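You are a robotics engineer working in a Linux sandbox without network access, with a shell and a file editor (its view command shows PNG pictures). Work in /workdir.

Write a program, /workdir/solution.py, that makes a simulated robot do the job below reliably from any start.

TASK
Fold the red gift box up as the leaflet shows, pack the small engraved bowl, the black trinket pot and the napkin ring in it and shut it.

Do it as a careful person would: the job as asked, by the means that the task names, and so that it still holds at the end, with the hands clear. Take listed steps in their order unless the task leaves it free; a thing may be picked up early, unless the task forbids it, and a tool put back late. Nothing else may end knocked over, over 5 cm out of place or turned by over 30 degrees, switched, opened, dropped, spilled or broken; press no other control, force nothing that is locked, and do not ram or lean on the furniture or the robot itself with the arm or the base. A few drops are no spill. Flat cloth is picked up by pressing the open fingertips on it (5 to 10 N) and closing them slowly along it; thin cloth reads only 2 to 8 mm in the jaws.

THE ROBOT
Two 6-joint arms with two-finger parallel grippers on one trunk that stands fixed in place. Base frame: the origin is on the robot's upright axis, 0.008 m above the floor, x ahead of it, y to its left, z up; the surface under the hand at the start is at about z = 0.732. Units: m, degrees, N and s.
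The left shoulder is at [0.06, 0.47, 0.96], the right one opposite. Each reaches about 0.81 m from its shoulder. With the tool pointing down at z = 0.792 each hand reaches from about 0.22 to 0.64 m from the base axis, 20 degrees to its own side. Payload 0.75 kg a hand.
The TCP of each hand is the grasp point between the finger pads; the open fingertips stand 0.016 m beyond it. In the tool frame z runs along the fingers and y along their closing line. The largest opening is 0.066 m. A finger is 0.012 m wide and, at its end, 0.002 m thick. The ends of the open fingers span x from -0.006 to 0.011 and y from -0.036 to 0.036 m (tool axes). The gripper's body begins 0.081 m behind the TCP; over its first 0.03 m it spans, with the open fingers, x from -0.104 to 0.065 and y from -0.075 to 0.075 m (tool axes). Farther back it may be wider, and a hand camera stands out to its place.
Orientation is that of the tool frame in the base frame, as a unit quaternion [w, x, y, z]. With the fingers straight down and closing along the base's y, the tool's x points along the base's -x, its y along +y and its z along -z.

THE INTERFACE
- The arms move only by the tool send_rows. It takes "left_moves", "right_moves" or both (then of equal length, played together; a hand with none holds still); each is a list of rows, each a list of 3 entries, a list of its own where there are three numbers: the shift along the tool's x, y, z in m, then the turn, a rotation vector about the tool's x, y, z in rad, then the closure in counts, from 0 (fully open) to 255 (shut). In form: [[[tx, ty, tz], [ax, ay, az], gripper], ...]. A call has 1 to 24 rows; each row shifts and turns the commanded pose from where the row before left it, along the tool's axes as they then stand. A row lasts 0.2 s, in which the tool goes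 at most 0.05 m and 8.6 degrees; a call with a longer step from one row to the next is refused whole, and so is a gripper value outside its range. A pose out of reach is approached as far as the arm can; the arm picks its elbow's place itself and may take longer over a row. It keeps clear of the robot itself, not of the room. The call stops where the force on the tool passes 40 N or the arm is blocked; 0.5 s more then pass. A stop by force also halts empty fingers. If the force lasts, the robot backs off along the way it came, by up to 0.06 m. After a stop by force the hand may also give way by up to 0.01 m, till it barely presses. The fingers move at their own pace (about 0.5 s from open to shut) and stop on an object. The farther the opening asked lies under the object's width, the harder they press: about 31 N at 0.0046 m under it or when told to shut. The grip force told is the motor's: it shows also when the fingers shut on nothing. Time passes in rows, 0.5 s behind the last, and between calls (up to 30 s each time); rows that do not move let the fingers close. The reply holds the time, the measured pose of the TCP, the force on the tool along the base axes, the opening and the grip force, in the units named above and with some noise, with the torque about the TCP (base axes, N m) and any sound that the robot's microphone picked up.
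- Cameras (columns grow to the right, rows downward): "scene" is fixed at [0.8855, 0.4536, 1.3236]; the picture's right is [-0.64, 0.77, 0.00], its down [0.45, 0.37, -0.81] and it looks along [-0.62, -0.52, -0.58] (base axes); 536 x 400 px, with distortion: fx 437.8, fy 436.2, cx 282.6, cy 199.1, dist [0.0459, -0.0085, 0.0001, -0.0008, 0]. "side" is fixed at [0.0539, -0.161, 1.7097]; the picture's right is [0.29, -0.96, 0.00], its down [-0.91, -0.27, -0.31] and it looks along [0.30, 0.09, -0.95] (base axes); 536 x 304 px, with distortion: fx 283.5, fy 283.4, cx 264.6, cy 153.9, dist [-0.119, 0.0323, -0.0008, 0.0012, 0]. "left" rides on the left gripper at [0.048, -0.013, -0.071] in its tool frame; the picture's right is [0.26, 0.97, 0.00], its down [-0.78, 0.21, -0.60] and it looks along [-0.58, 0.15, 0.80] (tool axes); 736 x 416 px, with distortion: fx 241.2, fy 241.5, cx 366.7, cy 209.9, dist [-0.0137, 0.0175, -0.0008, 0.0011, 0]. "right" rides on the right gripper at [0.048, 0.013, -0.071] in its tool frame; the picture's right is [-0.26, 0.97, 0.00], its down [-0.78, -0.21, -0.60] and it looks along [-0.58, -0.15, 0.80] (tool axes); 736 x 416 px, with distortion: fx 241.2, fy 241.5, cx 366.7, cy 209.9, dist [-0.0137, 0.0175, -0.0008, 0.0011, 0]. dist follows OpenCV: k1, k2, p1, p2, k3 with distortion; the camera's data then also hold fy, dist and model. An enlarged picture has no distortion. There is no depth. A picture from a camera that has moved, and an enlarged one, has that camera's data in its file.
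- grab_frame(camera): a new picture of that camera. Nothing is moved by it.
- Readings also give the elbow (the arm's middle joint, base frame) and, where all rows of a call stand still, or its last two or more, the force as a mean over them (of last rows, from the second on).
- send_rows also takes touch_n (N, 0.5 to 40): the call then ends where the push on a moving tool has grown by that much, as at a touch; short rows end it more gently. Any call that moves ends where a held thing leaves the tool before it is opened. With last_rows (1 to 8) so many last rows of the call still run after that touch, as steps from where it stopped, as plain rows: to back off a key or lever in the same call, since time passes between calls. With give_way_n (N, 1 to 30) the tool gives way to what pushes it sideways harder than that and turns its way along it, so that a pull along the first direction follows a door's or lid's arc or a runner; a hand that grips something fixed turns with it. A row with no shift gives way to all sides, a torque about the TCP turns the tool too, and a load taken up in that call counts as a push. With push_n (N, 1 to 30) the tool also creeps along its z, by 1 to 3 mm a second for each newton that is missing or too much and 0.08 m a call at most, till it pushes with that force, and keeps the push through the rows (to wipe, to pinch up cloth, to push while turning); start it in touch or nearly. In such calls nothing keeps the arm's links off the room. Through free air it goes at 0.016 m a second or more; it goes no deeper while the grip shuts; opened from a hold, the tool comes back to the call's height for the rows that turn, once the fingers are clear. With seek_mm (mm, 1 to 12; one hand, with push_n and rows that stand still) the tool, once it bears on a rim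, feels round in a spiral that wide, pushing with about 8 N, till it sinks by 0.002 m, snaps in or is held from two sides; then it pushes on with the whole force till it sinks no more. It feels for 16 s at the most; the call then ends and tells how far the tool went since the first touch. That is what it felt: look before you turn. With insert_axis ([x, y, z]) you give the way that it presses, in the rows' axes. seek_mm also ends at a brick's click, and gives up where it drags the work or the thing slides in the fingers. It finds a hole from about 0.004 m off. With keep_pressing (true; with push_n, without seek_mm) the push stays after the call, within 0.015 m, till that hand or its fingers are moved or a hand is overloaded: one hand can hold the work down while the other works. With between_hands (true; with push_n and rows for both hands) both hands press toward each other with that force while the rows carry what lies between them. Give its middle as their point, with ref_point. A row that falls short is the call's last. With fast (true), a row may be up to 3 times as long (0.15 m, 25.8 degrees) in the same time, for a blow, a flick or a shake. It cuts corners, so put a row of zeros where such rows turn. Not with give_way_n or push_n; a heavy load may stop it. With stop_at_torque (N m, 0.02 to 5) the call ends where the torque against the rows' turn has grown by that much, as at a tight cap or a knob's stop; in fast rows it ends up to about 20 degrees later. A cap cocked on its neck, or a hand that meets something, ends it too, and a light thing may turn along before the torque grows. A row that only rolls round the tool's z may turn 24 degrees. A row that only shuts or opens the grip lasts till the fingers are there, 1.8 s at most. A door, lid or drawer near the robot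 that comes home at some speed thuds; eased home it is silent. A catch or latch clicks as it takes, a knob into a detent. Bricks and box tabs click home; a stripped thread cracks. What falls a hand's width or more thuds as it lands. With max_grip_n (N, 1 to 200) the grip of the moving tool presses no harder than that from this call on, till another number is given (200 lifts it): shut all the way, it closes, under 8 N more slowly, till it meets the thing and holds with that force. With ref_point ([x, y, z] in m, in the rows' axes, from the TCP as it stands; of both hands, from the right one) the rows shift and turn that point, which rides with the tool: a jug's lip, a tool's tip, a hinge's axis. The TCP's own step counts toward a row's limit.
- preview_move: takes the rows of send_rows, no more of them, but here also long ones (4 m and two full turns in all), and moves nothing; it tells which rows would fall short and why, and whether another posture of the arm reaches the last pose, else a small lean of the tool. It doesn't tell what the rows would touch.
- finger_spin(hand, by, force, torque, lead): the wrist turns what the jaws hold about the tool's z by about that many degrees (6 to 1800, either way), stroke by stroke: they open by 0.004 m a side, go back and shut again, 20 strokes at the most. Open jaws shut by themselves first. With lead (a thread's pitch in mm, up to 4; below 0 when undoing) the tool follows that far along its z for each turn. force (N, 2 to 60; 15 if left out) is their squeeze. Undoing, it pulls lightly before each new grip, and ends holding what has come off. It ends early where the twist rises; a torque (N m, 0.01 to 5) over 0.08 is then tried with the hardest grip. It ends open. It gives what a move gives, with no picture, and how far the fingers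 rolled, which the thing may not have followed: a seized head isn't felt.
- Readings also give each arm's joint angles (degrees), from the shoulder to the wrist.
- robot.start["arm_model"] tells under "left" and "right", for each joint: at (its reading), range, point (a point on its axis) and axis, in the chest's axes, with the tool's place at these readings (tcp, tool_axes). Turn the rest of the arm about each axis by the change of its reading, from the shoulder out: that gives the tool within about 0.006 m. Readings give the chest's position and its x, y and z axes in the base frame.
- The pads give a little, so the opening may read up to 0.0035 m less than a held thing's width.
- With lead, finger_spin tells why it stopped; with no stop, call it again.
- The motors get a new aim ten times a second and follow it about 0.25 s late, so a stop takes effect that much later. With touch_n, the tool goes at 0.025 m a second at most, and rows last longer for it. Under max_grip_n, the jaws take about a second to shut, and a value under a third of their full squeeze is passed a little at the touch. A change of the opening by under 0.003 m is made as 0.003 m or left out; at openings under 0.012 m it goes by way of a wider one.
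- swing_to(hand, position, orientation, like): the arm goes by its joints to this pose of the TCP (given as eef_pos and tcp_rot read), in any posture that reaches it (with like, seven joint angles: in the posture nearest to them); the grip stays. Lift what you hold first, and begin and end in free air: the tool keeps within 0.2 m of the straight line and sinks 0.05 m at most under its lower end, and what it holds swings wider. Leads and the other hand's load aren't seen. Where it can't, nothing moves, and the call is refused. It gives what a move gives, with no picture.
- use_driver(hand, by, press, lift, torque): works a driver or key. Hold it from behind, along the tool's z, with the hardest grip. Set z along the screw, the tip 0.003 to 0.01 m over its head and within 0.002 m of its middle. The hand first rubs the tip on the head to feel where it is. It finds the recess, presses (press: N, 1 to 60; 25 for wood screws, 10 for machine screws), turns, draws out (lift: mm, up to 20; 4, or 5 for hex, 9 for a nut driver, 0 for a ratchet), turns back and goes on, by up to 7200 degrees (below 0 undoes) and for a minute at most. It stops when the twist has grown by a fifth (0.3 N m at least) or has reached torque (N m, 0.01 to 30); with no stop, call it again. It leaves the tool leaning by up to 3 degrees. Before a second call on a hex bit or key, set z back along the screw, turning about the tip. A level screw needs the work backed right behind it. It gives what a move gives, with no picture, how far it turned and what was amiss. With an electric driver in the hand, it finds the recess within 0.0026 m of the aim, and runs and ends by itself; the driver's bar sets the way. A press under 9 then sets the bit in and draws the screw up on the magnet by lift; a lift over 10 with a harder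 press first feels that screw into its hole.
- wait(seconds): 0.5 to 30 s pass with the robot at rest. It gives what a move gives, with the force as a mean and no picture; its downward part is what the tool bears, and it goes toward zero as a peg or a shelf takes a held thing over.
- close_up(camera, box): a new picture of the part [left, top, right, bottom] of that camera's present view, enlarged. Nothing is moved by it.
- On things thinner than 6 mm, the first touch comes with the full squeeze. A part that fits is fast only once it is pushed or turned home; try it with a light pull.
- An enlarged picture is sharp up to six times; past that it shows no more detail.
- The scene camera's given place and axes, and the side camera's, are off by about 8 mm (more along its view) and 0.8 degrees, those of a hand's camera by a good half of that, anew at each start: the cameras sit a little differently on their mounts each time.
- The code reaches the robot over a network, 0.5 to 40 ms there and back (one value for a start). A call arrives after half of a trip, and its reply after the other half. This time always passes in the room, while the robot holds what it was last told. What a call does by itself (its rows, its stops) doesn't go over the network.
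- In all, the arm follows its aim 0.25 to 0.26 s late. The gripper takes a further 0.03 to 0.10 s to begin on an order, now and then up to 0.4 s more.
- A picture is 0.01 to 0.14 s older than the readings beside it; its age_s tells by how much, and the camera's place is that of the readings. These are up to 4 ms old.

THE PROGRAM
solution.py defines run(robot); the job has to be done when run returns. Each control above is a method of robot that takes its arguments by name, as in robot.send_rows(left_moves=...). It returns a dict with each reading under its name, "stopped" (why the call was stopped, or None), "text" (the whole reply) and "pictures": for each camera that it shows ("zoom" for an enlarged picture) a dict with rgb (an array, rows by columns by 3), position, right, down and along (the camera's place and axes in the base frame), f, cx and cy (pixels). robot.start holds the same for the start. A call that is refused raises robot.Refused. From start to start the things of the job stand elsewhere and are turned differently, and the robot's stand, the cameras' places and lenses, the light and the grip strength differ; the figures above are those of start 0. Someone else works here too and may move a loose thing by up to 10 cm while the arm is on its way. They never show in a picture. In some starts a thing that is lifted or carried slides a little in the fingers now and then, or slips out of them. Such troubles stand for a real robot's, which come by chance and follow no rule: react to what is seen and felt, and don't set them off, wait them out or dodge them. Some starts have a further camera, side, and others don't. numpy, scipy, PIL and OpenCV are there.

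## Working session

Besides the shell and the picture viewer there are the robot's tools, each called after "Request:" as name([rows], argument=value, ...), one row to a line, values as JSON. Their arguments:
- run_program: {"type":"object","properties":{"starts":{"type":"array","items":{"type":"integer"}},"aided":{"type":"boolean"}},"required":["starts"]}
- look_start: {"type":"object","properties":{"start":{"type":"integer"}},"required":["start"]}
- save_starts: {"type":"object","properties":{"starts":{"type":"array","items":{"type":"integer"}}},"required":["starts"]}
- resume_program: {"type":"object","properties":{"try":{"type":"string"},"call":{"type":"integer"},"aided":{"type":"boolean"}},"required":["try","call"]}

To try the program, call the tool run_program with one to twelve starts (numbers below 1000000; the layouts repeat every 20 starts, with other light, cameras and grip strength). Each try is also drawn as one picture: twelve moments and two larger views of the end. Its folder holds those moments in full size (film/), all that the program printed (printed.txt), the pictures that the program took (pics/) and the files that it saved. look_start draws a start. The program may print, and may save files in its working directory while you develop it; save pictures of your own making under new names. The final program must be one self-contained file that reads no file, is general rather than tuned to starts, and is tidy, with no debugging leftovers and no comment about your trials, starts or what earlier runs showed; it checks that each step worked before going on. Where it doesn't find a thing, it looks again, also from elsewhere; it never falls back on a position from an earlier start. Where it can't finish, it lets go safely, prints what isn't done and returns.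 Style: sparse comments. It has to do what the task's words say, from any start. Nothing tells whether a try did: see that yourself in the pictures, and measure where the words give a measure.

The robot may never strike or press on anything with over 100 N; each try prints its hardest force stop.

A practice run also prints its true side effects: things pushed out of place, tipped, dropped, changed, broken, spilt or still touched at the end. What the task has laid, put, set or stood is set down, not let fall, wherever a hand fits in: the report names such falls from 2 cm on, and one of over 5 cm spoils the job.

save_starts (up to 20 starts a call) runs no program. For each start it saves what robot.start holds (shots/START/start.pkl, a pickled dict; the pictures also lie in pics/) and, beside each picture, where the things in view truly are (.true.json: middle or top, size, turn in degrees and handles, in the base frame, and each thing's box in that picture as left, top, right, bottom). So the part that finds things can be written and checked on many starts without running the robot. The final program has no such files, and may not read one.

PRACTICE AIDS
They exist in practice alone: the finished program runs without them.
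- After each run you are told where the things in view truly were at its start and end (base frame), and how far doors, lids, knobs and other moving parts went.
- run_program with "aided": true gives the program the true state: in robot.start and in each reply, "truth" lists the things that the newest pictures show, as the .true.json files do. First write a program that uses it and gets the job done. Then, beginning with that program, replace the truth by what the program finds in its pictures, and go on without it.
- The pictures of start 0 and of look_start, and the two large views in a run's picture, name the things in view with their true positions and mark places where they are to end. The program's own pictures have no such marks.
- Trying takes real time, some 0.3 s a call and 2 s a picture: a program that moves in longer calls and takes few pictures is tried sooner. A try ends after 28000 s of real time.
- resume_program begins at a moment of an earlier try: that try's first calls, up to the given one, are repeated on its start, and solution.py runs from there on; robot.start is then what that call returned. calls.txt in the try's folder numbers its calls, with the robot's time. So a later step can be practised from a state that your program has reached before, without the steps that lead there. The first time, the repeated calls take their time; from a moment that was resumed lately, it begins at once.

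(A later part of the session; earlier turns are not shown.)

Request:
run_program(starts=[6], aided=true)

```text
start 6: the program ran to its end; ended at 1 s after 7 calls; force stops 0; side effects: none; picture: runs/002_start6/film.png
truly, at the start (base frame, m): red gift box middle [0.381, 0.123, 0.739], turned -1.0 degrees; small engraved bowl middle [0.375, -0.149, 0.75], turned -117.0 degrees; red gift box inside top [0.381, 0.125, 0.741], turned -1.0 degrees; black trinket pot middle [0.471, -0.169, 0.749], turned 127.0 degrees; napkin ring middle [0.579, -0.065, 0.75], turned -116.0 degrees; red gift box front wall middle [0.379, 0.01, 0.739], turned to -0.0 degrees (shut 90.0, open 0.0); red gift box left side middle [0.257, 0.125, 0.739], turned to 0.0 degrees (shut 90.0, open 0.0); red gift box left front ear middle [0.256, 0.012, 0.739], turned to -0.0 degrees (shut 90.0, open 0.0); red gift box wall top middle [0.379, -0.02, 0.739], turned to -0.0 degrees (shut 90.0, open 0.0); red gift box inner wall middle [0.379, -0.049, 0.739], turned to -0.0 degrees (shut 90.0, open 0.0); red gift box back wall middle [0.382, 0.237, 0.739], turned to -0.0 degrees (shut 90.0, open 0.0); red gift box right side middle [0.504, 0.122, 0.739], turned to 0.0 degrees (shut 90.0, open 0.0); red gift box left back ear middle [0.259, 0.237, 0.739], turned to 0.0 degrees (shut 90.0, open 0.0); red gift box right front ear middle [0.502, 0.009, 0.739], turned to -0.0 degrees (shut 90.0, open 0.0); red gift box right back ear middle [0.505, 0.234, 0.739], turned to 0.0 degrees (shut 90.0, open 0.0); red gift box lid middle [0.383, 0.345, 0.739], turned to 0.0 degrees (shut 90.0, open 0.0)
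truly, at the end (base frame, m): red gift box middle [0.381, 0.123, 0.739], turned -1.0 degrees; small engraved bowl middle [0.375, -0.149, 0.75], turned -117.0 degrees; red gift box inside top [0.381, 0.125, 0.741], turned -1.0 degrees; black trinket pot middle [0.471, -0.169, 0.749], turned 127.0 degrees; napkin ring middle [0.579, -0.065, 0.75], turned -116.0 degrees; red gift box front wall middle [0.379, 0.01, 0.739], turned to -0.0 degrees (shut 90.0, open 0.0); red gift box left side middle [0.257, 0.125, 0.739], turned to 0.0 degrees (shut 90.0, open 0.0); red gift box left front ear middle [0.256, 0.012, 0.739], turned to -0.0 degrees (shut 90.0, open 0.0); red gift box wall top middle [0.379, -0.02, 0.739], turned to -0.0 degrees (shut 90.0, open 0.0); red gift box inner wall middle [0.379, -0.049, 0.739], turned to -0.0 degrees (shut 90.0, open 0.0); red gift box back wall middle [0.382, 0.237, 0.739], turned to -0.0 degrees (shut 90.0, open 0.0); red gift box right side middle [0.504, 0.122, 0.739], turned to 0.0 degrees (shut 90.0, open 0.0); red gift box left back ear middle [0.259, 0.237, 0.739], turned to 0.0 degrees (shut 90.0, open 0.0); red gift box right front ear middle [0.502, 0.009, 0.739], turned to -0.0 degrees (shut 90.0, open 0.0); red gift box right back ear middle [0.505, 0.234, 0.739], turned to 0.0 degrees (shut 90.0, open 0.0); red gift box lid middle [0.383, 0.345, 0.739], turned to 0.0 degrees (shut 90.0, open 0.0)
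truly, parts that move: red gift box front wall turns from 90 (shut) to 0 (open) degrees: -0 at the start, -0 to -0 on the way, -0 at the end; red gift box left side turns from 90 (shut) to 0 (open) degrees: 0 at the start, 0 to 0 on the way, 0 at the end; red gift box left front ear turns from 90 (shut) to 0 (open) degrees: -0 at the start, -0 to -0 on the way, -0 at the end; red gift box wall top turns from 90 (shut) to 0 (open) degrees: -0 at the start, -0 to -0 on the way, -0 at the end; red gift box inner wall turns from 90 (shut) to 0 (open) degrees: -0 at the start, -0 to -0 on the way, -0 at the end; red gift box back wall turns from 90 (shut) to 0 (open) degrees: -0 at the start, -0 to -0 on the way, -0 at the end; red gift box right side turns from 90 (shut) to 0 (open) degrees: 0 at the start, 0 to 0 on the way, 0 at the end; red gift box left back ear turns from 90 (shut) to 0 (open) degrees: 0 at the start, 0 to 0 on the way, 0 at the end
 [0.471, -0.169, 0.749], 'size': [0.052, 0.052, 0.022], 'yaw': 127.0, 'tilt': 0, 'foot_top_z': [0.738, 0.76]}, {'name': 'napkin ring', 'centre': [0.579, -0.065, 0.75], 'size': [0.042, 0.042, 0.024], 'yaw': -116.0, 'tilt': 0, 'foot_top_z': [0.738, 0.762]}, {'name': 'red gift box front wall', 'centre': [0.379, 0.01, 0.739], 'moves': 'turns', 'axis': [-1.0, 0.01, 0.0], 'pivot': [0.38, 0.037, 0.739], 'now': -0.0, 'shut_open': [90.0, 0.0]}, {'name': 'red gift box left side', 'centre': [0.257, 0.125, 0.739], 'moves': 'turns', 'axis': [0.01, 1.0, 0.0], 'pivot': [0.284, 0.124, 0.739], 'now': 0.0, 'shut_open': [90.0, 0.0]}, {'name': 'red gift box left front ear', 'centre': [0.256, 0.012, 0.739], 'handles': [[0.267, -0.011, 0.739]], 'moves': 'turns', 'axis': [-1.0, 0.01, 0.0], 'pivot': [0.256, 0.042, 0.739], 'now': -0.0, 'shut_open':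 [90.0, 0.0]}, {'name': 'red gift box wall top', 'centre': [0.379, -0.02, 0.739], 'moves': 'turns', 'axis': [-1.0, 0.01, 0.0], 'pivot': [0.379, -0.016, 0.739], 'now': -0.0, 'shut_open': [90.0, 0.0]}, {'name': 'red gift box inner wall', 'centre': [0.379, -0.049, 0.739], 'handles': [[0.378, -0.067, 0.739]], 'moves': 'turns', 'axis': [-1.0, 0.01, 0.0], 'pivot': [0.379, -0.023, 0.739], 'now': -0.0, 'shut_open': [90.0, 0.0]}, {'name': 'red gift box back wall', 'centre': [0.382, 0.237, 0.739], 'moves': 'turns', 'axis': [1.0, -0.01, 0.0], 'pivot': [0.382, 0.21, 0.739], 'now': -0.0, 'shut_open': [90.0, 0.0]}, {'name': 'red gift box right side', 'centre': [0.504, 0.122, 0.739], 'moves': 'turns', 'axis': [-0.01, -1.0, 0.0], 'pivot': [0.477, 0.122, 0.739], 'now': 0.0, 'shut_open': [90.0, 0.0]}, {'name': 'red gift box left back ear', 'centre': [0.259, 0.237, 0.739], 'handles': [[0.27, 0.26, 0.739]], 'moves': 'turns', 'axis': [1.0, -0.01, 0.0], 'pivot': [0.258, 0.208, 0.739], 'now': 0.0, 'shut_open': [90.0, 0.0]}, {'name': 'red gift box right front ear', 'centre': [0.502, 0.009, 0.739], 'handles': [[0.498, -0.013, 0.739]], 'moves': 'turns', 'axis': [-1.0, 0.01, 0.0], 'pivot': [0.503, 0.039, 0.739], 'now': -0.0, 'shut_open': [90.0, 0.0]}, {'name': 'red gift box right back ear', 'centre': [0.505, 0.234, 0.739], 'handles': [[0.501, 0.257, 0.739]], 'moves': 'turns', 'axis': [1.0, -0.01, 0.0], 'pivot': [0.505, 0.205, 0.739], 'now': 0.0, 'shut_open': [90.0, 0.0]}, {'name': 'red gift box lid', 'centre': [0.383, 0.345, 0.739], 'moves': 'turns', 'axis': [1.0, -0.01, 0.0], 'pivot': [0.382, 0.263, 0.739], 'now': 0.0, 'shut_open': [90.0, 0.0]}], 'pictures': {}}
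```

```bash
cd /workdir && ls -R runs/002_start6 && cat runs/002_start6/printed.txt | cut -c1-2500; cat runs/002_start6/calls.txt
```

```text
runs/002_start6:
calls.txt
film
film.png
pics
printed.txt
solution.py

runs/002_start6/film:
00_0s.png
01_0s.png
02_0s.png
03_0s.png
04_0s.png
05_0s.png
06_1s.png
07_1s.png
08_1s.png
09_1s.png
10_1s.png
11_1s.png

runs/002_start6/pics:
000_left.json
000_left.png
000_right.json
000_right.png
000_scene.json
000_scene.png
000_side.json
000_side.png
001_zoom.json
001_zoom.png
002_zoom.json
002_zoom.png
003_zoom.json
003_zoom.png
004_zoom.json
004_zoom.png
005_zoom.json
005_zoom.png
['Refused', 'start']
[{'name': 'red gift box', 'centre': [0.381, 0.123, 0.739], 'size': [0.193, 0.173, 0.003], 'yaw': -1.0, 'tilt': 0, 'foot_top_z': [0.738, 0.741]}, {'name': 'small engraved bowl', 'centre': [0.375, -0.149, 0.75], 'size': [0.057, 0.057, 0.025], 'yaw': -117.0, 'tilt': 0, 'foot_top_z': [0.738, 0.763]}, {'name': 'red gift box inside', 'top': [0.381, 0.125, 0.741], 'size': [0.166, 0.136], 'yaw': -1.0}, {'name': 'black trinket pot', 'centre': [0.471, -0.169, 0.749], 'size': [0.052, 0.052, 0.022], 'yaw': 127.0, 'tilt': 0, 'foot_top_z': [0.738, 0.76]}, {'name': 'napkin ring', 'centre': [0.579, -0.065, 0.75], 'size': [0.042, 0.042, 0.024], 'yaw': -116.0, 'tilt': 0, 'foot_top_z': [0.738, 0.762]}, {'name': 'red gift box front wall', 'centre': [0.379, 0.01, 0.739], 'moves': 'turns', 'axis': [-1.0, 0.01, 0.0], 'pivot': [0.38, 0.037, 0.739], 'now': -0.0, 'shut_open': [90.0, 0.0]}, {'name': 'red gift box left side', 'centre': [0.257, 0.125, 0.739], 'moves': 'turns', 'axis': [0.01, 1.0, 0.0], 'pivot': [0.284, 0.124, 0.739], 'now': 0.0, 'shut_open': [90.0, 0.0]}, {'name': 'red gift box left front ear', 'centre': [0.256, 0.012, 0.739], 'handles': [[0.267,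 -0.011, 0.739]], 'moves': 'turns', 'axis': [-1.0, 0.01, 0.0], 'pivot': [0.256, 0.042, 0.739], 'now': -0.0, 'shut_open': [90.0, 0.0]}, {'name': 'red gift box wall top', 'centre': [0.379, -0.02, 0.739], 'moves': 'turns', 'axis': [-1.0, 0.01, 0.0], 'pivot': [0.379, -0.016, 0.739], 'now': -0.0, 'shut_open': [90.0, 0.0]}, {'name': 'red gift box inner wall', 'centre': [0.379, -0.049, 0.739], 'handles': [[0.378, -0.067, 0.739]], 'moves': 'turns', 'axis': [-1.0, 0.01, 0.0], 'pivot': [0.379, -0.023, 0.739], 'now': -0.0, 'shut_open': [90.0, 0.0]}, {'name': 'red gift box back wall', 'centre': [0.382, 0.237, 0.739], 'moves': 'turns', 'axis': [1.0, -0.01, 0.0], 'pivot': [0.382, 0.21, 0.739], 'now': -0.0, 'shut_open': [90.0, 0.0]}, {'name': 'red gift box right side', 'centre': [0.504, 0.122, 0.739], 'moves': 'turns', 'axis': [-0.01, -1.0, 0.0], 'pivot': [0.477, 0.122, 0.739], 'now': 0.0, 'shut_open': [90.0, 0.0]}, {'name': 'red gift box left back ear', 'centre': [0.259, 0.237, 0.739], 'handles': [[0.27, 0.26, 0.739]], 'moves': 'turns', 'axis': [1.0, -0.01, 0.0], 'pivot': [0.258, 0.208, 0.739], 'now': 0.0, 'shut_open': [90.0, 0.0]}, {'name': 'red gift box right front ear', 'centre': [0.502, 0.009, 0.739], 'handles': [[0.498, -0.013, 0.739]], 'moves': 'turns', 'axis': [-1.0, 0.01, 0.0], 'pivot': [0.503, 0.039, 0.739], 'now': -0.0, 'shut_open
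1.98 times; it has an f, cx and cy of its own dict_keys(['stopped', 'text', '1.98 times; it has an f, cx and cy of its own', 'truth', 'pictures']) dict_keys(['zoom']) {'position': array([0.0829, 0.8164, 1.351 ]), 'right': array([-0.839 , -0.5441,  0.    ]), 'down': array([-0.3219,  0.4964, -0.8062]), 'along': array([ 0.4387, -0.6764, -0.5917]), 'f': 867.3, 'cx': 525.9, 'cy': 274.8, 'age_s': 0.023} (396, 536, 3)
clock: 0.8
left_eef_pos: [0.3434, 0.0876, 1.0156]
left_tcp_rot: [-0.003, 0.0, 1.0, 0.006]
left_force: [2.6, -4.9, 2.3]
left_mean force: [2.37, -3.5, 2.32]
left_wrist_torque: [0.14, 0.05, 0.0]
left_width: 0.0659
left_grip_force: 0.2
left_joint angles: [53.5, 24.5, 0.0, 64.1, 0.0, 92.2, 53.4]
left_elbow: [0.1661, 0.326, 1.2078]
right_eef_pos: [0.3269, -0.1368, 1.0541]
right_tcp_rot: [-0.004, 0.0, 1.0, -0.005]
right_force: [-1.3, -0.7, -0.6]
right_mean force: [-1.06, -1.05, -1.0]
right_wrist_torque: [0.03, -0.05, -0.04]
right_width: 0.0659
right_grip_force: 0.0
right_joint angles: [51.3, 14.0, 0.0, 72.8, 0.0, 94.0, 51.2]
right_elbow: [0.1411, -0.368, 1.2371]
left joints allow a turn about the tool's z of: [220.0, -120.0]
chest position: [0.0, 0.0003, 0.9598]
chest axes: [[1.0, 0.0, 0.0], [0.0, 1.0, 0.0], [0.0, 0.0, 1.0]] dict_keys(['stopped', 'text', 'clock', 'left_eef_pos', 'left_tcp_rot', 'left_force', 'left_mean force', 'left_wrist_torque', 'left_width', 'left_grip_force', 'left_joint angles', 'left_elbow', 'right_eef_pos', 'right_tcp_rot', 'right_force', 'right_mean force', 'right_wrist_torque', 'right_width', 'right_grip_force', 'right_joint angles', 'right_elbow', "left joints allow a turn about the tool's z of", 'chest position', 'chest axes', 'truth', 'pictures']) dict_keys([])
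{'stopped': None, 'text': 'left hand would fall short: row 2 (row 2: the arm is stretched; short by 0.435 m and 0.0 degrees; no clear posture reaches the last pose from here)', 'left hand would fall short': 'row 2 (row 2: the arm is stretched; short by 0.435 m and 0.0 degrees; no clear posture reaches the last pose from here)', 'truth': [{'name': 'red gift box', 'centre': [0.381, 0.123, 0.739], 'size': [0.193, 0.173, 0.003], 'yaw': -1.0, 'tilt': 0, 'foot_top_z': [0.738, 0.741]}, {'name': 'small engraved bowl', 'centre': [0.375, -0.149, 0.75], 'size': [0.057, 0.057, 0.025], 'yaw': -117.0, 'tilt': 0, 'foot_top_z': [0.738, 0.763]}, {'name': 'red gift box inside', 'top': [0.381, 0.125, 0.741], 'size': [0.166, 0.136], 'yaw': -1.0}, {'name': 'black trinket pot', 'centre': [0.471, -0.169, 0.749], 'size': [0.052, 0.052, 0.022], 'yaw': 127.0, 'tilt': 0, 'foot_top_z': [0.738, 0.76]}, {'name': 'napkin ring', 'centre': [0.579, -0.065, 0.75], 'size': [0.042, 0.042, 0.024], 'yaw': -116.0, 'tilt': 0, 'foot_top_z': [0.738, 0.762]}, {'name': 'red gift box front wall', 'centre': [0.379, 0.01, 0.739], 'moves': 'turns', 'axis': [-1.0, 0.01, 0.0], 'pivot': [0.38, 0.037, 0.739], 'now': -0.0, 'shut_open': [90.0, 0.0]}, {'name': 'red gift box left side', 'centre': [0.257, 0.125, 0.739], 'moves': 'turns', 'axis': [0.01, 1.0, 0.0], 'pivot': [0.284, 0.124, 0.739], 'now': 0.0, 'shut_open': [90.0, 0.0]}, {'name': 'red gift box left front ear', 'centre': [0.256, 0.012, 0.739], 'handles': [[0.267, -0.011, 0.739]], 'moves': 'turns', 'axis': [-1.0, 0.01, 0.0], 'pivot': [0.256, 0.042, 0.739], 'now': -0.0, 'shut_open': [90.0, 0.0]}, {'name': 'red gift box wall top', 'centre': [0.379, -0.02, 0.739], 'moves': 'turns', 'axis': [-1.0, 0.01, 0.0], 'pivot': [0.379, -0.016, 0.739], 'now': -0.0, 'shut_open': [90.0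, 0.0]}, {'name': 'red gift box inner wall', 'centre': [0.379, -0.049, 0.739], 'handles': [[0.378, -0.067, 0.739]], 'moves': 'turns', 'axis': [-1.0, 0.01, 0.0], 'pivot': [0.379, -0.023, 0.739], 'now': -0.0, 'shut_open': [90.0, 0.0]}, {'name': 'red gift box back wall', 'centre': [0.382, 0.237, 0.739], 'moves': 'turns', 'axis': [1.0, -0.01, 0.0], 'pivot': [0.382, 0.21, 0.739], 'now': -0.0, 'shut_open': [90.0, 0.0]}, {'name': 'red gift box right side', 'centre': [0.504, 0.122, 0.739], 'moves': 'turns', 'axis': [-0.01, -1.0, 0.0], 'pivot': [0.477, 0.122, 0.739], 'now': 0.0, 'shut_open': [90.0, 0.0]}, {'name': 'red gift box left back ear', 'centre': [0.259, 0.237, 0.739], 'handles': [[0.27, 0.2
1 0.0 s close_up
2 0.1 s close_up
3 0.1 s close_up
4 0.1 s close_up
5 0.1 s close_up
6 0.8 s send_rows
7 0.8 s preview_move
```

```bash
cd /workdir && python3 -c "
import cv2,numpy as np
ims=[cv2.imread(f'runs/002_start6/pics/00{i}_zoom.png') for i in range(1,6)]
print([i.shape for i in ims])
ims=[cv2.resize(i,None,fx=1.5,fy=1.5,interpolation=cv2.INTER_CUBIC) for i in ims]
H=max(i.shape[0] for i in ims);W=max(i.shape[1] for i in ims)
ims=[cv2.copyMakeBorder(i,0,H-i.shape[0],0,W-i.shape[1],0) for i in ims]
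cv2.imwrite('/tmp/a.png',np.vstack([np.hstack(ims[1:3]),np.hstack(ims[3:5])]))
"
```

```text
[(396, 536, 3), (396, 536, 3), (396, 536, 3), (396, 536, 3), (396, 536, 3)]
```

View /tmp/a.png

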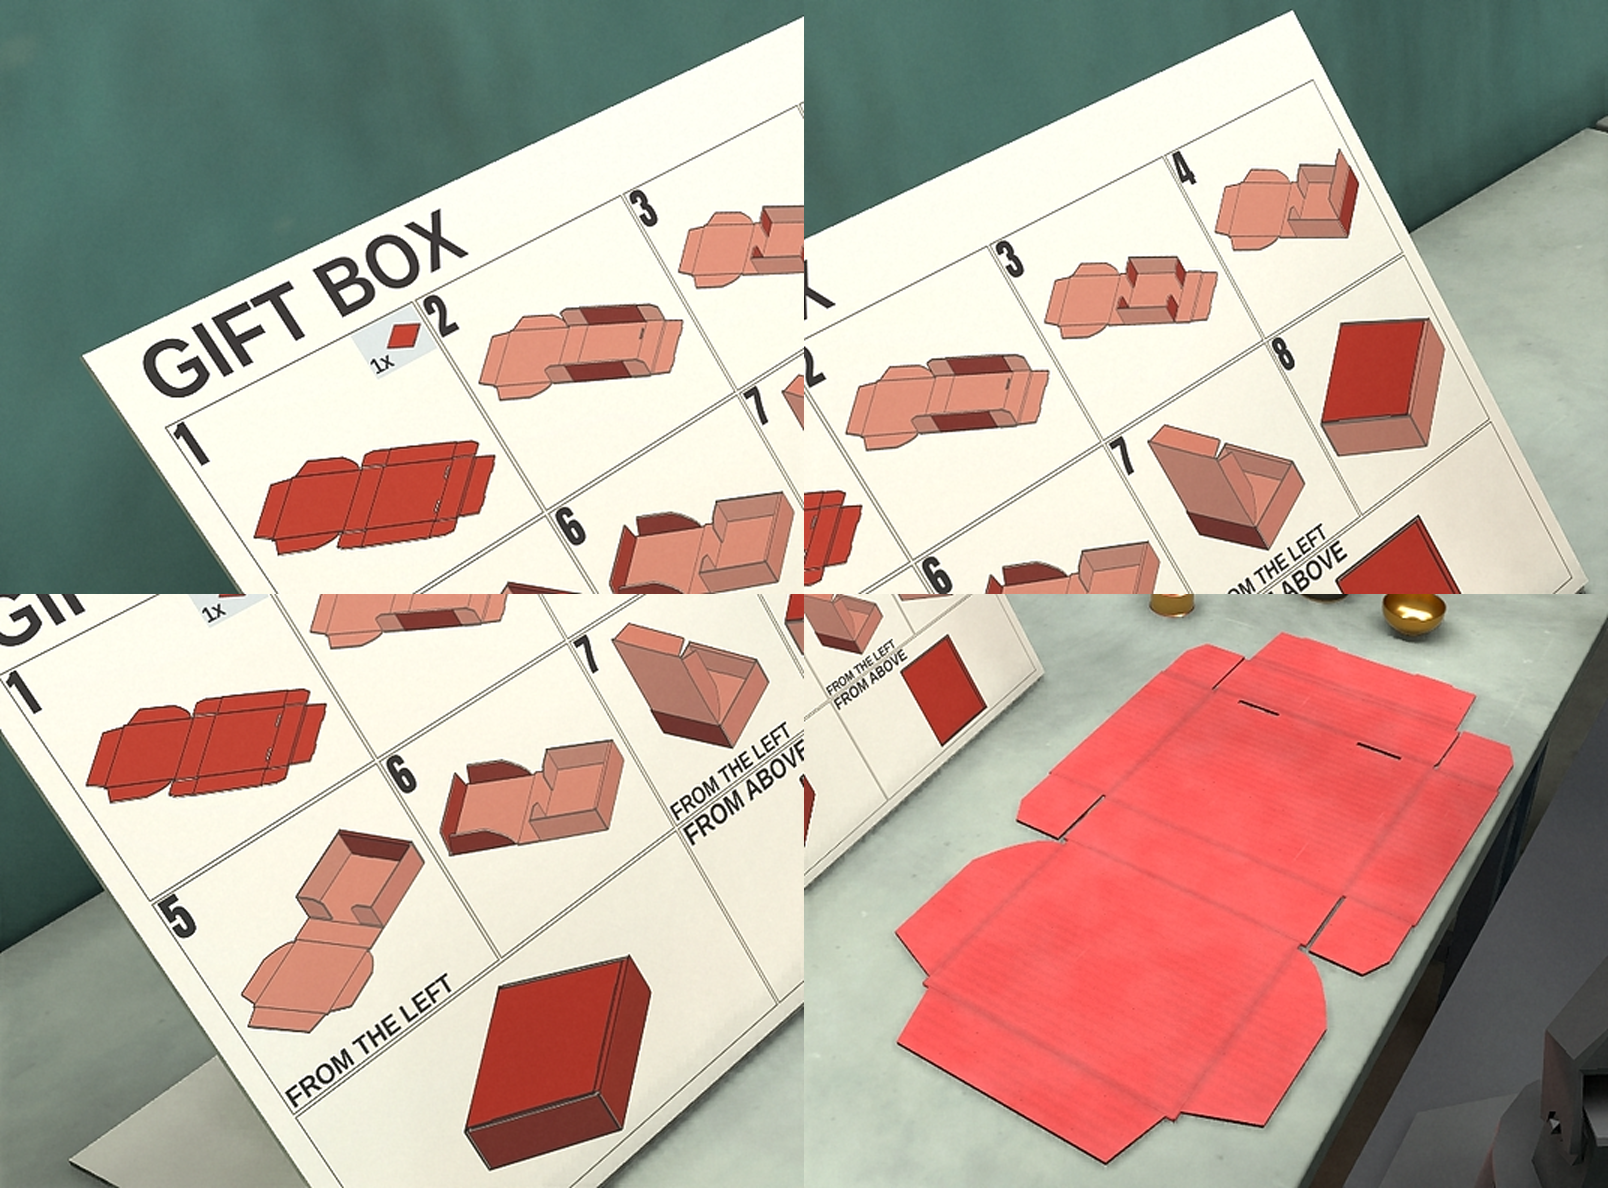

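```bash
cd /workdir && cat > solution.py <<'EOF'
import numpy as np, cv2
def proj(p, P):
    d=np.array(P)-p['position']
    return p['cx']+p['f']*d@p['right']/(d@p['along']), p['cy']+p['f']*d@p['down']/(d@p['along'])
def run(robot):
    for b in ([85,115,145,165],[115,100,175,150],[150,90,210,140],[170,110,230,160],[145,140,205,190],[105,150,165,200],[70,180,130,235],[120,200,200,260]):
        robot.close_up(camera='scene', box=b)
    for x in (200,275,350):
        for y in (160,215,270,320):
            robot.close_up(camera='scene', box=[x,y,x+95,y+70])
EOF
```

```text
(no output)
```

Request:
run_program(starts=[6])

```text
start 6: the program ran to its end; ended at 0 s after 20 calls; force stops 0; side effects: none; picture: runs/003_start6/film.png
truly, at the start (base frame, m): red gift box middle [0.381, 0.123, 0.739], turned -1.0 degrees; small engraved bowl middle [0.375, -0.149, 0.75], turned -117.0 degrees; red gift box inside top [0.381, 0.125, 0.741], turned -1.0 degrees; black trinket pot middle [0.471, -0.169, 0.749], turned 127.0 degrees; napkin ring middle [0.579, -0.065, 0.75], turned -116.0 degrees; red gift box front wall middle [0.379, 0.01, 0.739], turned to -0.0 degrees (shut 90.0, open 0.0); red gift box left side middle [0.257, 0.125, 0.739], turned to 0.0 degrees (shut 90.0, open 0.0); red gift box left front ear middle [0.256, 0.012, 0.739], turned to -0.0 degrees (shut 90.0, open 0.0); red gift box wall top middle [0.379, -0.02, 0.739], turned to -0.0 degrees (shut 90.0, open 0.0); red gift box inner wall middle [0.379, -0.049, 0.739], turned to -0.0 degrees (shut 90.0, open 0.0); red gift box back wall middle [0.382, 0.237, 0.739], turned to -0.0 degrees (shut 90.0, open 0.0); red gift box right side middle [0.504, 0.122, 0.739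], turned to 0.0 degrees (shut 90.0, open 0.0); red gift box left back ear middle [0.259, 0.237, 0.739], turned to 0.0 degrees (shut 90.0, open 0.0); red gift box right front ear middle [0.502, 0.009, 0.739], turned to -0.0 degrees (shut 90.0, open 0.0); red gift box right back ear middle [0.505, 0.234, 0.739], turned to 0.0 degrees (shut 90.0, open 0.0); red gift box lid middle [0.383, 0.345, 0.739], turned to 0.0 degrees (shut 90.0, open 0.0)
truly, at the end (base frame, m): red gift box middle [0.381, 0.123, 0.739], turned -1.0 degrees; small engraved bowl middle [0.375, -0.149, 0.75], turned -117.0 degrees; red gift box inside top [0.381, 0.125, 0.741], turned -1.0 degrees; black trinket pot middle [0.471, -0.169, 0.749], turned 127.0 degrees; napkin ring middle [0.579, -0.065, 0.75], turned -116.0 degrees; red gift box front wall middle [0.379, 0.01, 0.739], turned to -0.0 degrees (shut 90.0, open 0.0); red gift box left side middle [0.257, 0.125, 0.739], turned to 0.0 degrees (shut 90.0, open 0.0); red gift box left front ear middle [0.256, 0.012, 0.739], turned to -0.0 degrees (shut 90.0, open 0.0); red gift box wall top middle [0.379, -0.02, 0.739], turned to -0.0 degrees (shut 90.0, open 0.0); red gift box inner wall middle [0.379, -0.049, 0.739], turned to -0.0 degrees (shut 90.0, open 0.0); red gift box back wall middle [0.382, 0.237, 0.739], turned to -0.0 degrees (shut 90.0, open 0.0); red gift box right side middle [0.504, 0.122, 0.739], turned to 0.0 degrees (shut 90.0, open 0.0); red gift box left back ear middle [0.259, 0.237, 0.739], turned to 0.0 degrees (shut 90.0, open 0.0); red gift box right front ear middle [0.502, 0.009, 0.739], turned to -0.0 degrees (shut 90.0, open 0.0); red gift box right back ear middle [0.505, 0.234, 0.739], turned to 0.0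 degrees (shut 90.0, open 0.0); red gift box lid middle [0.383, 0.345, 0.739], turned to 0.0 degrees (shut 90.0, open 0.0)
truly, parts that move: red gift box front wall turns from 90 (shut) to 0 (open) degrees: -0 at the start, -0 to -0 on the way, -0 at the end; red gift box left side turns from 90 (shut) to 0 (open) degrees: 0 at the start, 0 to 0 on the way, 0 at the end; red gift box left front ear turns from 90 (shut) to 0 (open) degrees: -0 at the start, -0 to -0 on the way, -0 at the end; red gift box wall top turns from 90 (shut) to 0 (open) degrees: -0 at the start, -0 to -0 on the way, -0 at the end; red gift box inner wall turns from 90 (shut) to 0 (open) degrees: -0 at the start, -0 to -0 on the way, -0 at the end; red gift box back wall turns from 90 (shut) to 0 (open) degrees: -0 at the start, -0 to -0 on the way, -0 at the end; red gift box right side turns from 90 (shut) to 0 (open) degrees: 0 at the start, 0 to 0 on the way, 0 at the end; red gift box left back ear turns from 90 (shut) to 0 (open) degrees: 0 at the start, 0 to 0 on the way, 0 at the end
```

```bash
cd /workdir && python3 -c "
import cv2,numpy as np,json
ims=[cv2.imread(f'runs/003_start6/pics/00{i}_zoom.png') for i in range(1,9)]
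cv2.imwrite('/tmp/a.png',np.vstack([np.hstack(ims[0:3]),np.hstack(ims[3:6]),np.hstack([ims[6],ims[7],ims[7]*0])]))
# rectify
res=0.0004
xs=np.arange(0.56,0.2,-res); ys=np.arange(0.52,-0.12,-res)
X,Y=np.meshgrid(xs,ys,indexing='ij')
P=np.stack([X,Y,np.full_like(X,0.741)],-1)
out=np.zeros(X.shape+(3,),np.uint8)
for i in range(9,21):
    im=cv2.imread(f'runs/003_start6/pics/{i:03d}_zoom.png'); c=json.load(open(f'runs/003_start6/pics/{i:03d}_zoom.json'))
    d=P-np.array(c['position']); z=d@c['along']
    u=(c['cx']+c['f']*(d@c['right'])/z).astype('f4'); v=(c['cy']+c['f']*(d@c['down'])/z).astype('f4')
    m=(u>2)&(u<im.shape[1]-3)&(v>2)&(v<im.shape[0]-3)
    r=cv2.remap(im,u,v,cv2.INTER_CUBIC); out[m]=r[m]
cv2.imwrite('/tmp/b.png',out); print(out.shape)
"
```

```text
(901, 1600, 3)
```

View /tmp/a.png

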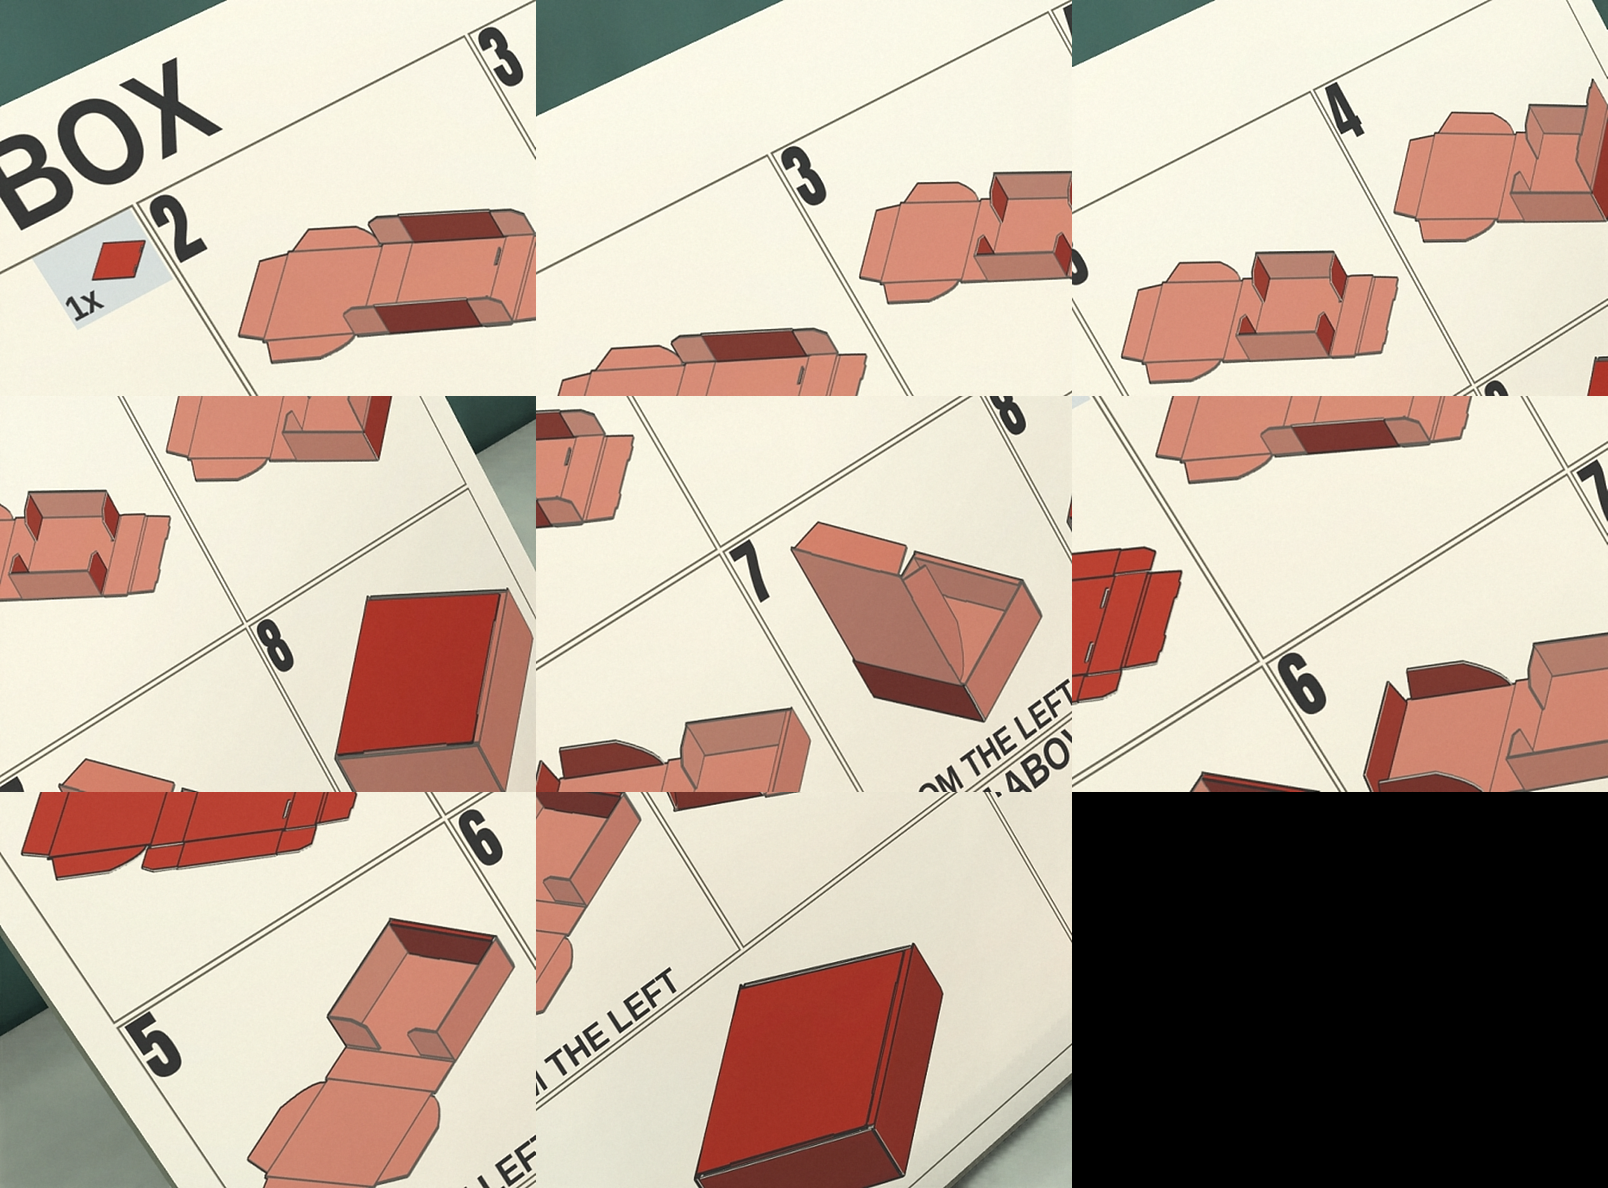

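View /tmp/b.png

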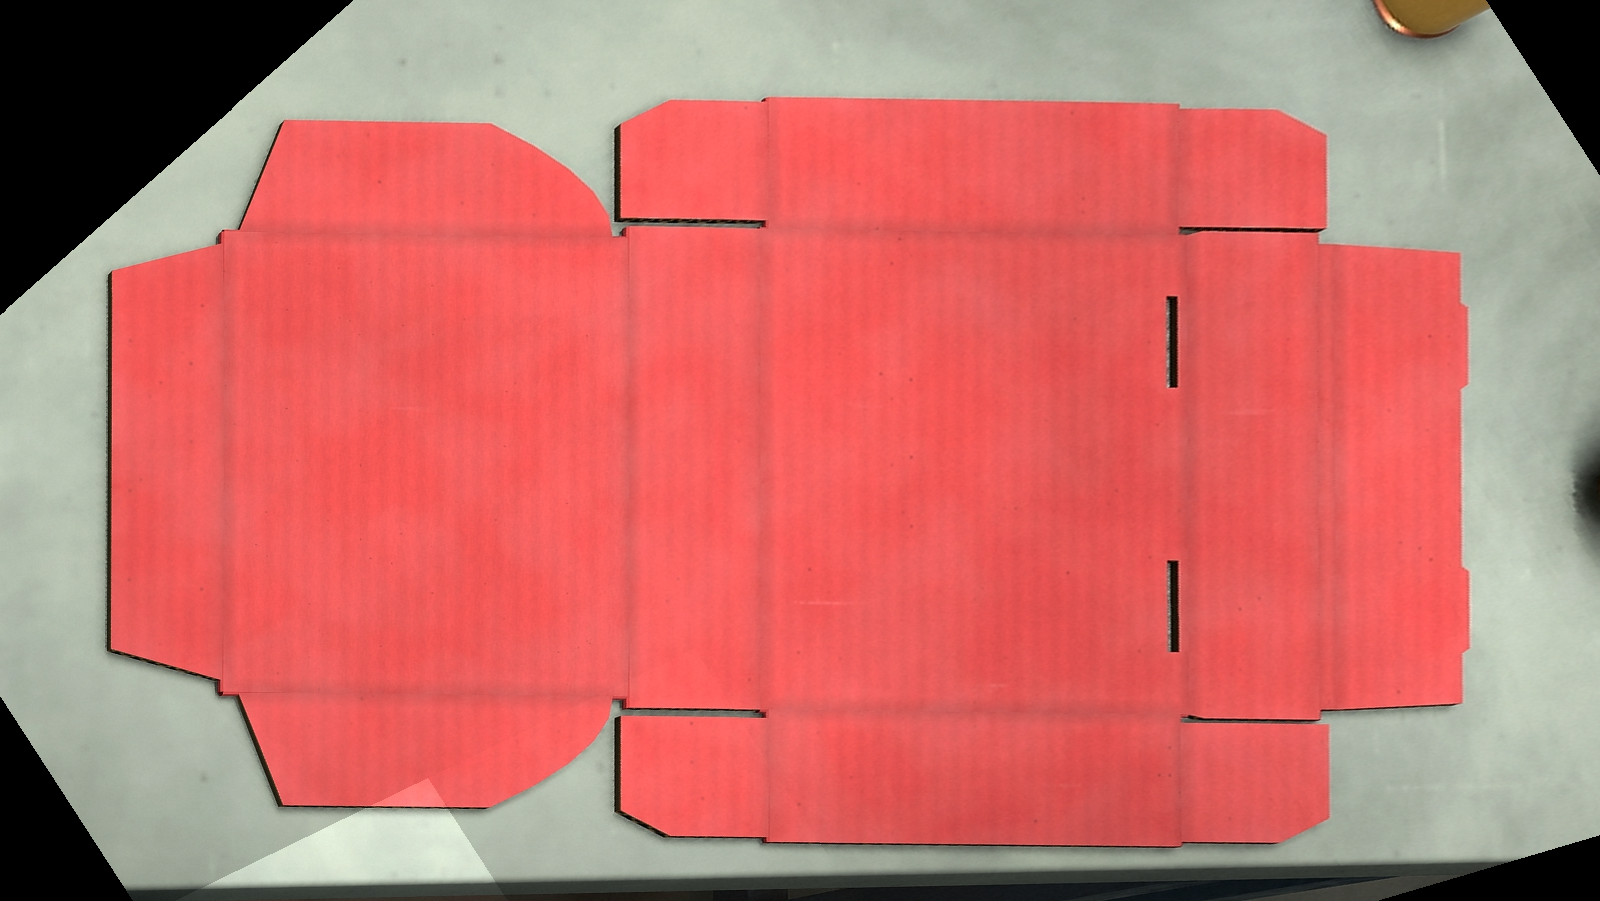

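```bash
mkdir -p /workdir/src && cd /workdir && cat > src/e0.py <<'EOF'
import numpy as np, cv2, pickle, math
from scipy.spatial.transform import Rotation as Rot
np.set_printoptions(precision=4, suppress=True, linewidth=200)
def quat(q): return Rot.from_quat([q[1],q[2],q[3],q[0]]).as_matrix()
def rv(v): return Rot.from_rotvec(v).as_matrix()
def vr(R): return Rot.from_matrix(R).as_rotvec()
DOWN=np.diag([-1.,1,-1])
def ori(yaw=0,pitch=0,roll=0):
    return rv([0,0,math.radians(yaw)])@rv([0,math.radians(pitch),0])@rv([math.radians(roll),0,0])@DOWN
LOG=[]
class Bot:
    def __init__(s,robot):
        s.r=robot; s.last=robot.start
        s.cmd={h:s.meas(h) for h in('left','right')}
        s.grip={'left':0,'right':0}
    def meas(s,h): return np.array(s.last[h+'_eef_pos']),quat(s.last[h+'_tcp_rot'])
    def rows(s,h,p,R,n):
        p0,R0=s.cmd[h]; w=vr(R0.T@R); out=[]; pp,RR=p0,R0
        for i in range(1,n+1):
            p1=p0+(p-p0)*i/n; R1=R0@rv(w*i/n)
            out.append([(RR.T@(p1-pp)).tolist(),vr(RR.T@R1).tolist(),s.grip[h]]); pp,RR=p1,R1
        return out
    def go(s,speed=0.03,**t):
        kw={k:t.pop(k) for k in list(t) if k not in('left','right')}
        n=1
        for h,(p,R) in t.items():
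            n=max(n,math.ceil(np.linalg.norm(np.array(p)-s.cmd[h][0])/speed),math.ceil(np.degrees(np.linalg.norm(vr(s.cmd[h][1].T@R)))/8))
        rows={h:s.rows(h,np.array(p,float),R,n) for h,(p,R) in t.items()}
        for i in range(0,n,24):
            s.last=s.r.send_rows(**{h+'_moves':r[i:i+24] for h,r in rows.items()},**kw)
            if s.last['stopped']: print('STOP',s.last['stopped'])
        for h,(p,R) in t.items(): s.cmd[h]=(np.array(p,float),R)
        LOG.append(('go',dict(s.cmd),{k:v for k,v in s.last.items()}))
        for h in t:
            p,R=s.meas(h); print(h,'cmd',s.cmd[h][0],'err mm',(p-s.cmd[h][0])*1000,'deg',np.degrees(vr(R@s.cmd[h][1].T)),'F',s.last[h+'_force'],s.last[h+'_joint angles'])
    def pic(s,cam,box=None):
        r=s.r.grab_frame(camera=cam) if box is None else s.r.close_up(camera=cam,box=box)
        p=list(r['pictures'].values())[0]
        LOG.append(('pic',cam,p,{k:v for k,v in s.last.items() if k!='pictures'},r.get('truth'),{k:v for k,v in r.items() if k not in('pictures','truth')}))
        return p
def run(robot):
    b=Bot(robot)
    b.go(right=([0.3,-0.3,1.0],ori()))
    for p,R in [([0.35,0.12,0.95],ori()),([0.45,0.12,0.95],ori()),([0.45,0.25,0.95],ori()),([0.45,0.12,0.95],ori()),([0.45,0.0,0.95],ori()),([0.45,0.12,0.95],ori()),([0.45,0.12,0.85],ori()),([0.4,0.12,0.85],ori(-90)),([0.4,0.2,0.85],ori(-90,-30)),([0.4,0.2,0.85],ori(-90,-60)),([0.4,0.12,0.85],ori(-45,0)),([0.35,0.12,0.85],ori(0,-30)),([0.35,0.12,0.85],ori(60,0)),([0.4,0.12,0.80],ori(0,0))]:
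        b.go(left=(p,R)); b.pic('left')
    b.go(left=([0.3,0.4,1.0],ori()))
    for p,R in [([0.35,0.05,0.95],ori()),([0.45,0.05,0.95],ori()),([0.45,0.05,0.85],ori()),([0.4,0.05,0.85],ori(90)),([0.4,0.0,0.85],ori(90,-30)),([0.4,0.0,0.85],ori(90,-60)),([0.4,0.05,0.85],ori(45,0)),([0.35,0.05,0.85],ori(0,-30))]:
        b.go(right=(p,R)); b.pic('right')
    pickle.dump((robot.start,LOG),open('log.pkl','wb'))
EOF
cp src/e0.py solution.py
```

```text
(no output)
```

Request:
run_program(starts=[6], aided=true)

```text
start 6: the program ran to its end; ended at 44 s after 46 calls; force stops 0; side effects: none; picture: runs/004_start6/film.png
truly, at the start (base frame, m): red gift box middle [0.381, 0.123, 0.739], turned -1.0 degrees; small engraved bowl middle [0.375, -0.149, 0.75], turned -117.0 degrees; red gift box inside top [0.381, 0.125, 0.741], turned -1.0 degrees; black trinket pot middle [0.471, -0.169, 0.749], turned 127.0 degrees; napkin ring middle [0.579, -0.065, 0.75], turned -116.0 degrees; red gift box front wall middle [0.379, 0.01, 0.739], turned to -0.0 degrees (shut 90.0, open 0.0); red gift box left side middle [0.257, 0.125, 0.739], turned to 0.0 degrees (shut 90.0, open 0.0); red gift box left front ear middle [0.256, 0.012, 0.739], turned to -0.0 degrees (shut 90.0, open 0.0); red gift box wall top middle [0.379, -0.02, 0.739], turned to -0.0 degrees (shut 90.0, open 0.0); red gift box inner wall middle [0.379, -0.049, 0.739], turned to -0.0 degrees (shut 90.0, open 0.0); red gift box back wall middle [0.382, 0.237, 0.739], turned to -0.0 degrees (shut 90.0, open 0.0); red gift box right side middle [0.504, 0.122, 0.739], turned to 0.0 degrees (shut 90.0, open 0.0); red gift box left back ear middle [0.259, 0.237, 0.739], turned to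 0.0 degrees (shut 90.0, open 0.0); red gift box right front ear middle [0.502, 0.009, 0.739], turned to -0.0 degrees (shut 90.0, open 0.0); red gift box right back ear middle [0.505, 0.234, 0.739], turned to 0.0 degrees (shut 90.0, open 0.0); red gift box lid middle [0.383, 0.345, 0.739], turned to 0.0 degrees (shut 90.0, open 0.0)
truly, at the end (base frame, m): red gift box middle [0.381, 0.123, 0.739], turned -1.0 degrees; small engraved bowl middle [0.375, -0.149, 0.75], turned -117.0 degrees; red gift box inside top [0.381, 0.125, 0.741], turned -1.0 degrees; black trinket pot middle [0.471, -0.169, 0.749], turned 127.0 degrees; napkin ring middle [0.579, -0.065, 0.75], turned -116.0 degrees; red gift box left front ear middle [0.256, 0.012, 0.739], turned to -0.0 degrees (shut 90.0, open 0.0); red gift box left side middle [0.257, 0.125, 0.739], turned to 0.0 degrees (shut 90.0, open 0.0); red gift box front wall middle [0.379, 0.01, 0.739], turned to -0.0 degrees (shut 90.0, open 0.0); red gift box wall top middle [0.379, -0.02, 0.739], turned to -0.0 degrees (shut 90.0, open 0.0); red gift box inner wall middle [0.379, -0.049, 0.739], turned to -0.0 degrees (shut 90.0, open 0.0); red gift box left back ear middle [0.259, 0.237, 0.739], turned to 0.0 degrees (shut 90.0, open 0.0); red gift box right front ear middle [0.502, 0.009, 0.739], turned to -0.0 degrees (shut 90.0, open 0.0); red gift box lid flap middle [0.384, 0.448, 0.739], turned to 0.0 degrees (shut 90.0, open 0.0); red gift box left lid wing middle [0.271, 0.349, 0.739], turned to 0.0 degrees (shut 90.0, open 0.0); red gift box back wall middle [0.382, 0.237, 0.739], turned to -0.0 degrees (shut 90.0, open 0.0); red gift box right side middle [0.504, 0.122, 0.739], turned to 0.0 degrees (shut 90.0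, open 0.0)
truly, parts that move: red gift box front wall turns from 90 (shut) to 0 (open) degrees: -0 at the start, -0 to -0 on the way, -0 at the end; red gift box left side turns from 90 (shut) to 0 (open) degrees: 0 at the start, 0 to 0 on the way, 0 at the end; red gift box left front ear turns from 90 (shut) to 0 (open) degrees: -0 at the start, -0 to -0 on the way, -0 at the end; red gift box wall top turns from 90 (shut) to 0 (open) degrees: -0 at the start, -0 to -0 on the way, -0 at the end; red gift box inner wall turns from 90 (shut) to 0 (open) degrees: -0 at the start, -0 to -0 on the way, -0 at the end; red gift box back wall turns from 90 (shut) to 0 (open) degrees: -0 at the start, -0 to -0 on the way, -0 at the end; red gift box right side turns from 90 (shut) to 0 (open) degrees: 0 at the start, 0 to 0 on the way, 0 at the end; red gift box left back ear turns from 90 (shut) to 0 (open) degrees: 0 at the start, 0 to 0 on the way, 0 at the end
] [37.8, 30.5, 0.0, 69.9, 0.2, 81.4, 37.7]
left cmd [0.45 0.12 0.85] err mm [ 2.9 45.1  9.3] deg [-0.6875 -0.5729  0.    ] F [1.8, -1.2, 3.5] [37.8, 34.1, 0.0, 78.6, 0.2, 66.4, 37.6]
left cmd [0.4  0.12 0.85] err mm [ -0.5  49.5 -12. ] deg [0.8914 1.3776 0.1621] F [7.0, -5.8, -2.0] [41.4, 29.9, 0.0, 90.7, 0.3, 61.1, -48.6]
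left cmd [0.4  0.2  0.85] err mm [-2.2 46.5 -8.5] deg [ 0.3355  1.1894 -0.5704] F [5.7, -1.5, -3.4] [20.0, 18.4, 0.0, 116.3, 42.6, 44.3, -101.1]
left cmd [0.4  0.2  0.85] err mm [ 2.2 45.2  5.6] deg [-0.2737 -0.845  -0.1671] F [2.5, -0.5, 0.7] [8.6, 25.1, 0.0, 121.8, 79.5, 60.7, -142.8]
left cmd [0.4  0.12 0.85] err mm [-1.5 49.4  2.5] deg [-0.9601 -0.2223 -0.0282] F [-5.1, 5.2, 0.7] [41.4, 27.0, 0.0, 92.6, 0.6, 59.7, -4.0]
left cmd [0.35 0.12 0.85] err mm [-0.3 47.8 -7.9] deg [0.4723 0.8161 0.0079] F [3.1, -5.4, -3.5] [57.6, 17.4, 0.0, 117.5, -43.4, 37.1, 90.9]
left cmd [0.35 0.12 0.85] err mm [-1.6 47.4  2.7] deg [-0.5227 -0.6987 -0.6666] F [-5.3, 4.6, 0.1] [46.4, 21.4, 0.0, 102.0, -0.1, 55.8, 105.8]
left cmd [0.4  0.12 0.8 ] err mm [-3.9 46.7  3. ] deg [-0.2292  0.2292  0.2292] F [-6.0, 4.4, 2.3] [42.0, 32.5, 0.0, 93.9, 0.3, 53.6, 41.9]
left cmd [0.3 0.4 1. ] err mm [-0.6 47.4 -7.5] deg [-0.8021  1.1459 -0.1146] F [0.4, -0.9, -3.6] [4.7, -20.1, 0.0, 123.7, 0.9, 77.6, 4.3]
right cmd [0.35 0.05 0.95] err mm [ -0.1 -25.2   5.1] deg [-0.1146 -0.2292  0.1146] F [-0.7, -3.3, 1.1] [59.7, 59.1, 0.0, 13.1, -0.2, 107.8, 59.5]
right cmd [0.45 0.05 0.95] err mm [-100.1  -25.2    5.1] deg [-0.1146 -0.2292  0.1146] F [-0.2, -2.3, 1.9] [59.7, 59.1, 0.0, 13.0, -0.2, 107.9, 59.5]
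right cmd [0.45 0.05 0.85] err mm [-101.8  -28.3   -8.6] deg [-1.375   0.4583  0.2292] F [6.3, 11.2, -0.2] [59.7, 54.3, 0.0, 44.3, -0.2, 82.8, 59.5]
right cmd [0.4  0.05 0.85] err mm [-97.5 -29.9 -13.9] deg [-1.8637  0.5672 -0.6483] F [6.2, 12.8, -2.2] [63.8, 48.4, 0.0, 56.9, -0.3, 76.7, -25.5]
right cmd [0.4  0.   0.85] err mm [-100.7  -27.2   -8.6] deg [-1.5149  0.6358  0.7575] F [4.7, 6.3, -2.9] [55.1, 26.6, 0.0, 101.4, 31.9, 32.7, -59.7]
right cmd [0.4  0.   0.85] err mm [-98.  -23.2  11.9] deg [ 0.163  -1.1174  0.4773] F [0.5, 1.6, 2.7] [48.6, 26.3, 0.0, 117.2, 111.7, 37.9, -141.7]
right cmd [0.4  0.05 0.85] err mm [-97.6 -27.8   6.5] deg [ 0.1753 -0.4232  0.134 ] F [-4.1, -10.0, -0.2] [63.8, 45.6, 0.0, 58.2, -0.2, 75.9, 18.7]
right cmd [0.35 0.05 0.85] err mm [-97.5 -27.2  -6.7] deg [-0.6128  0.0929  0.0731] F [1.7, 6.2, -0.7] [79.3, 39.5, 0.0, 77.8, -33.8, 61.9, 95.2]
```

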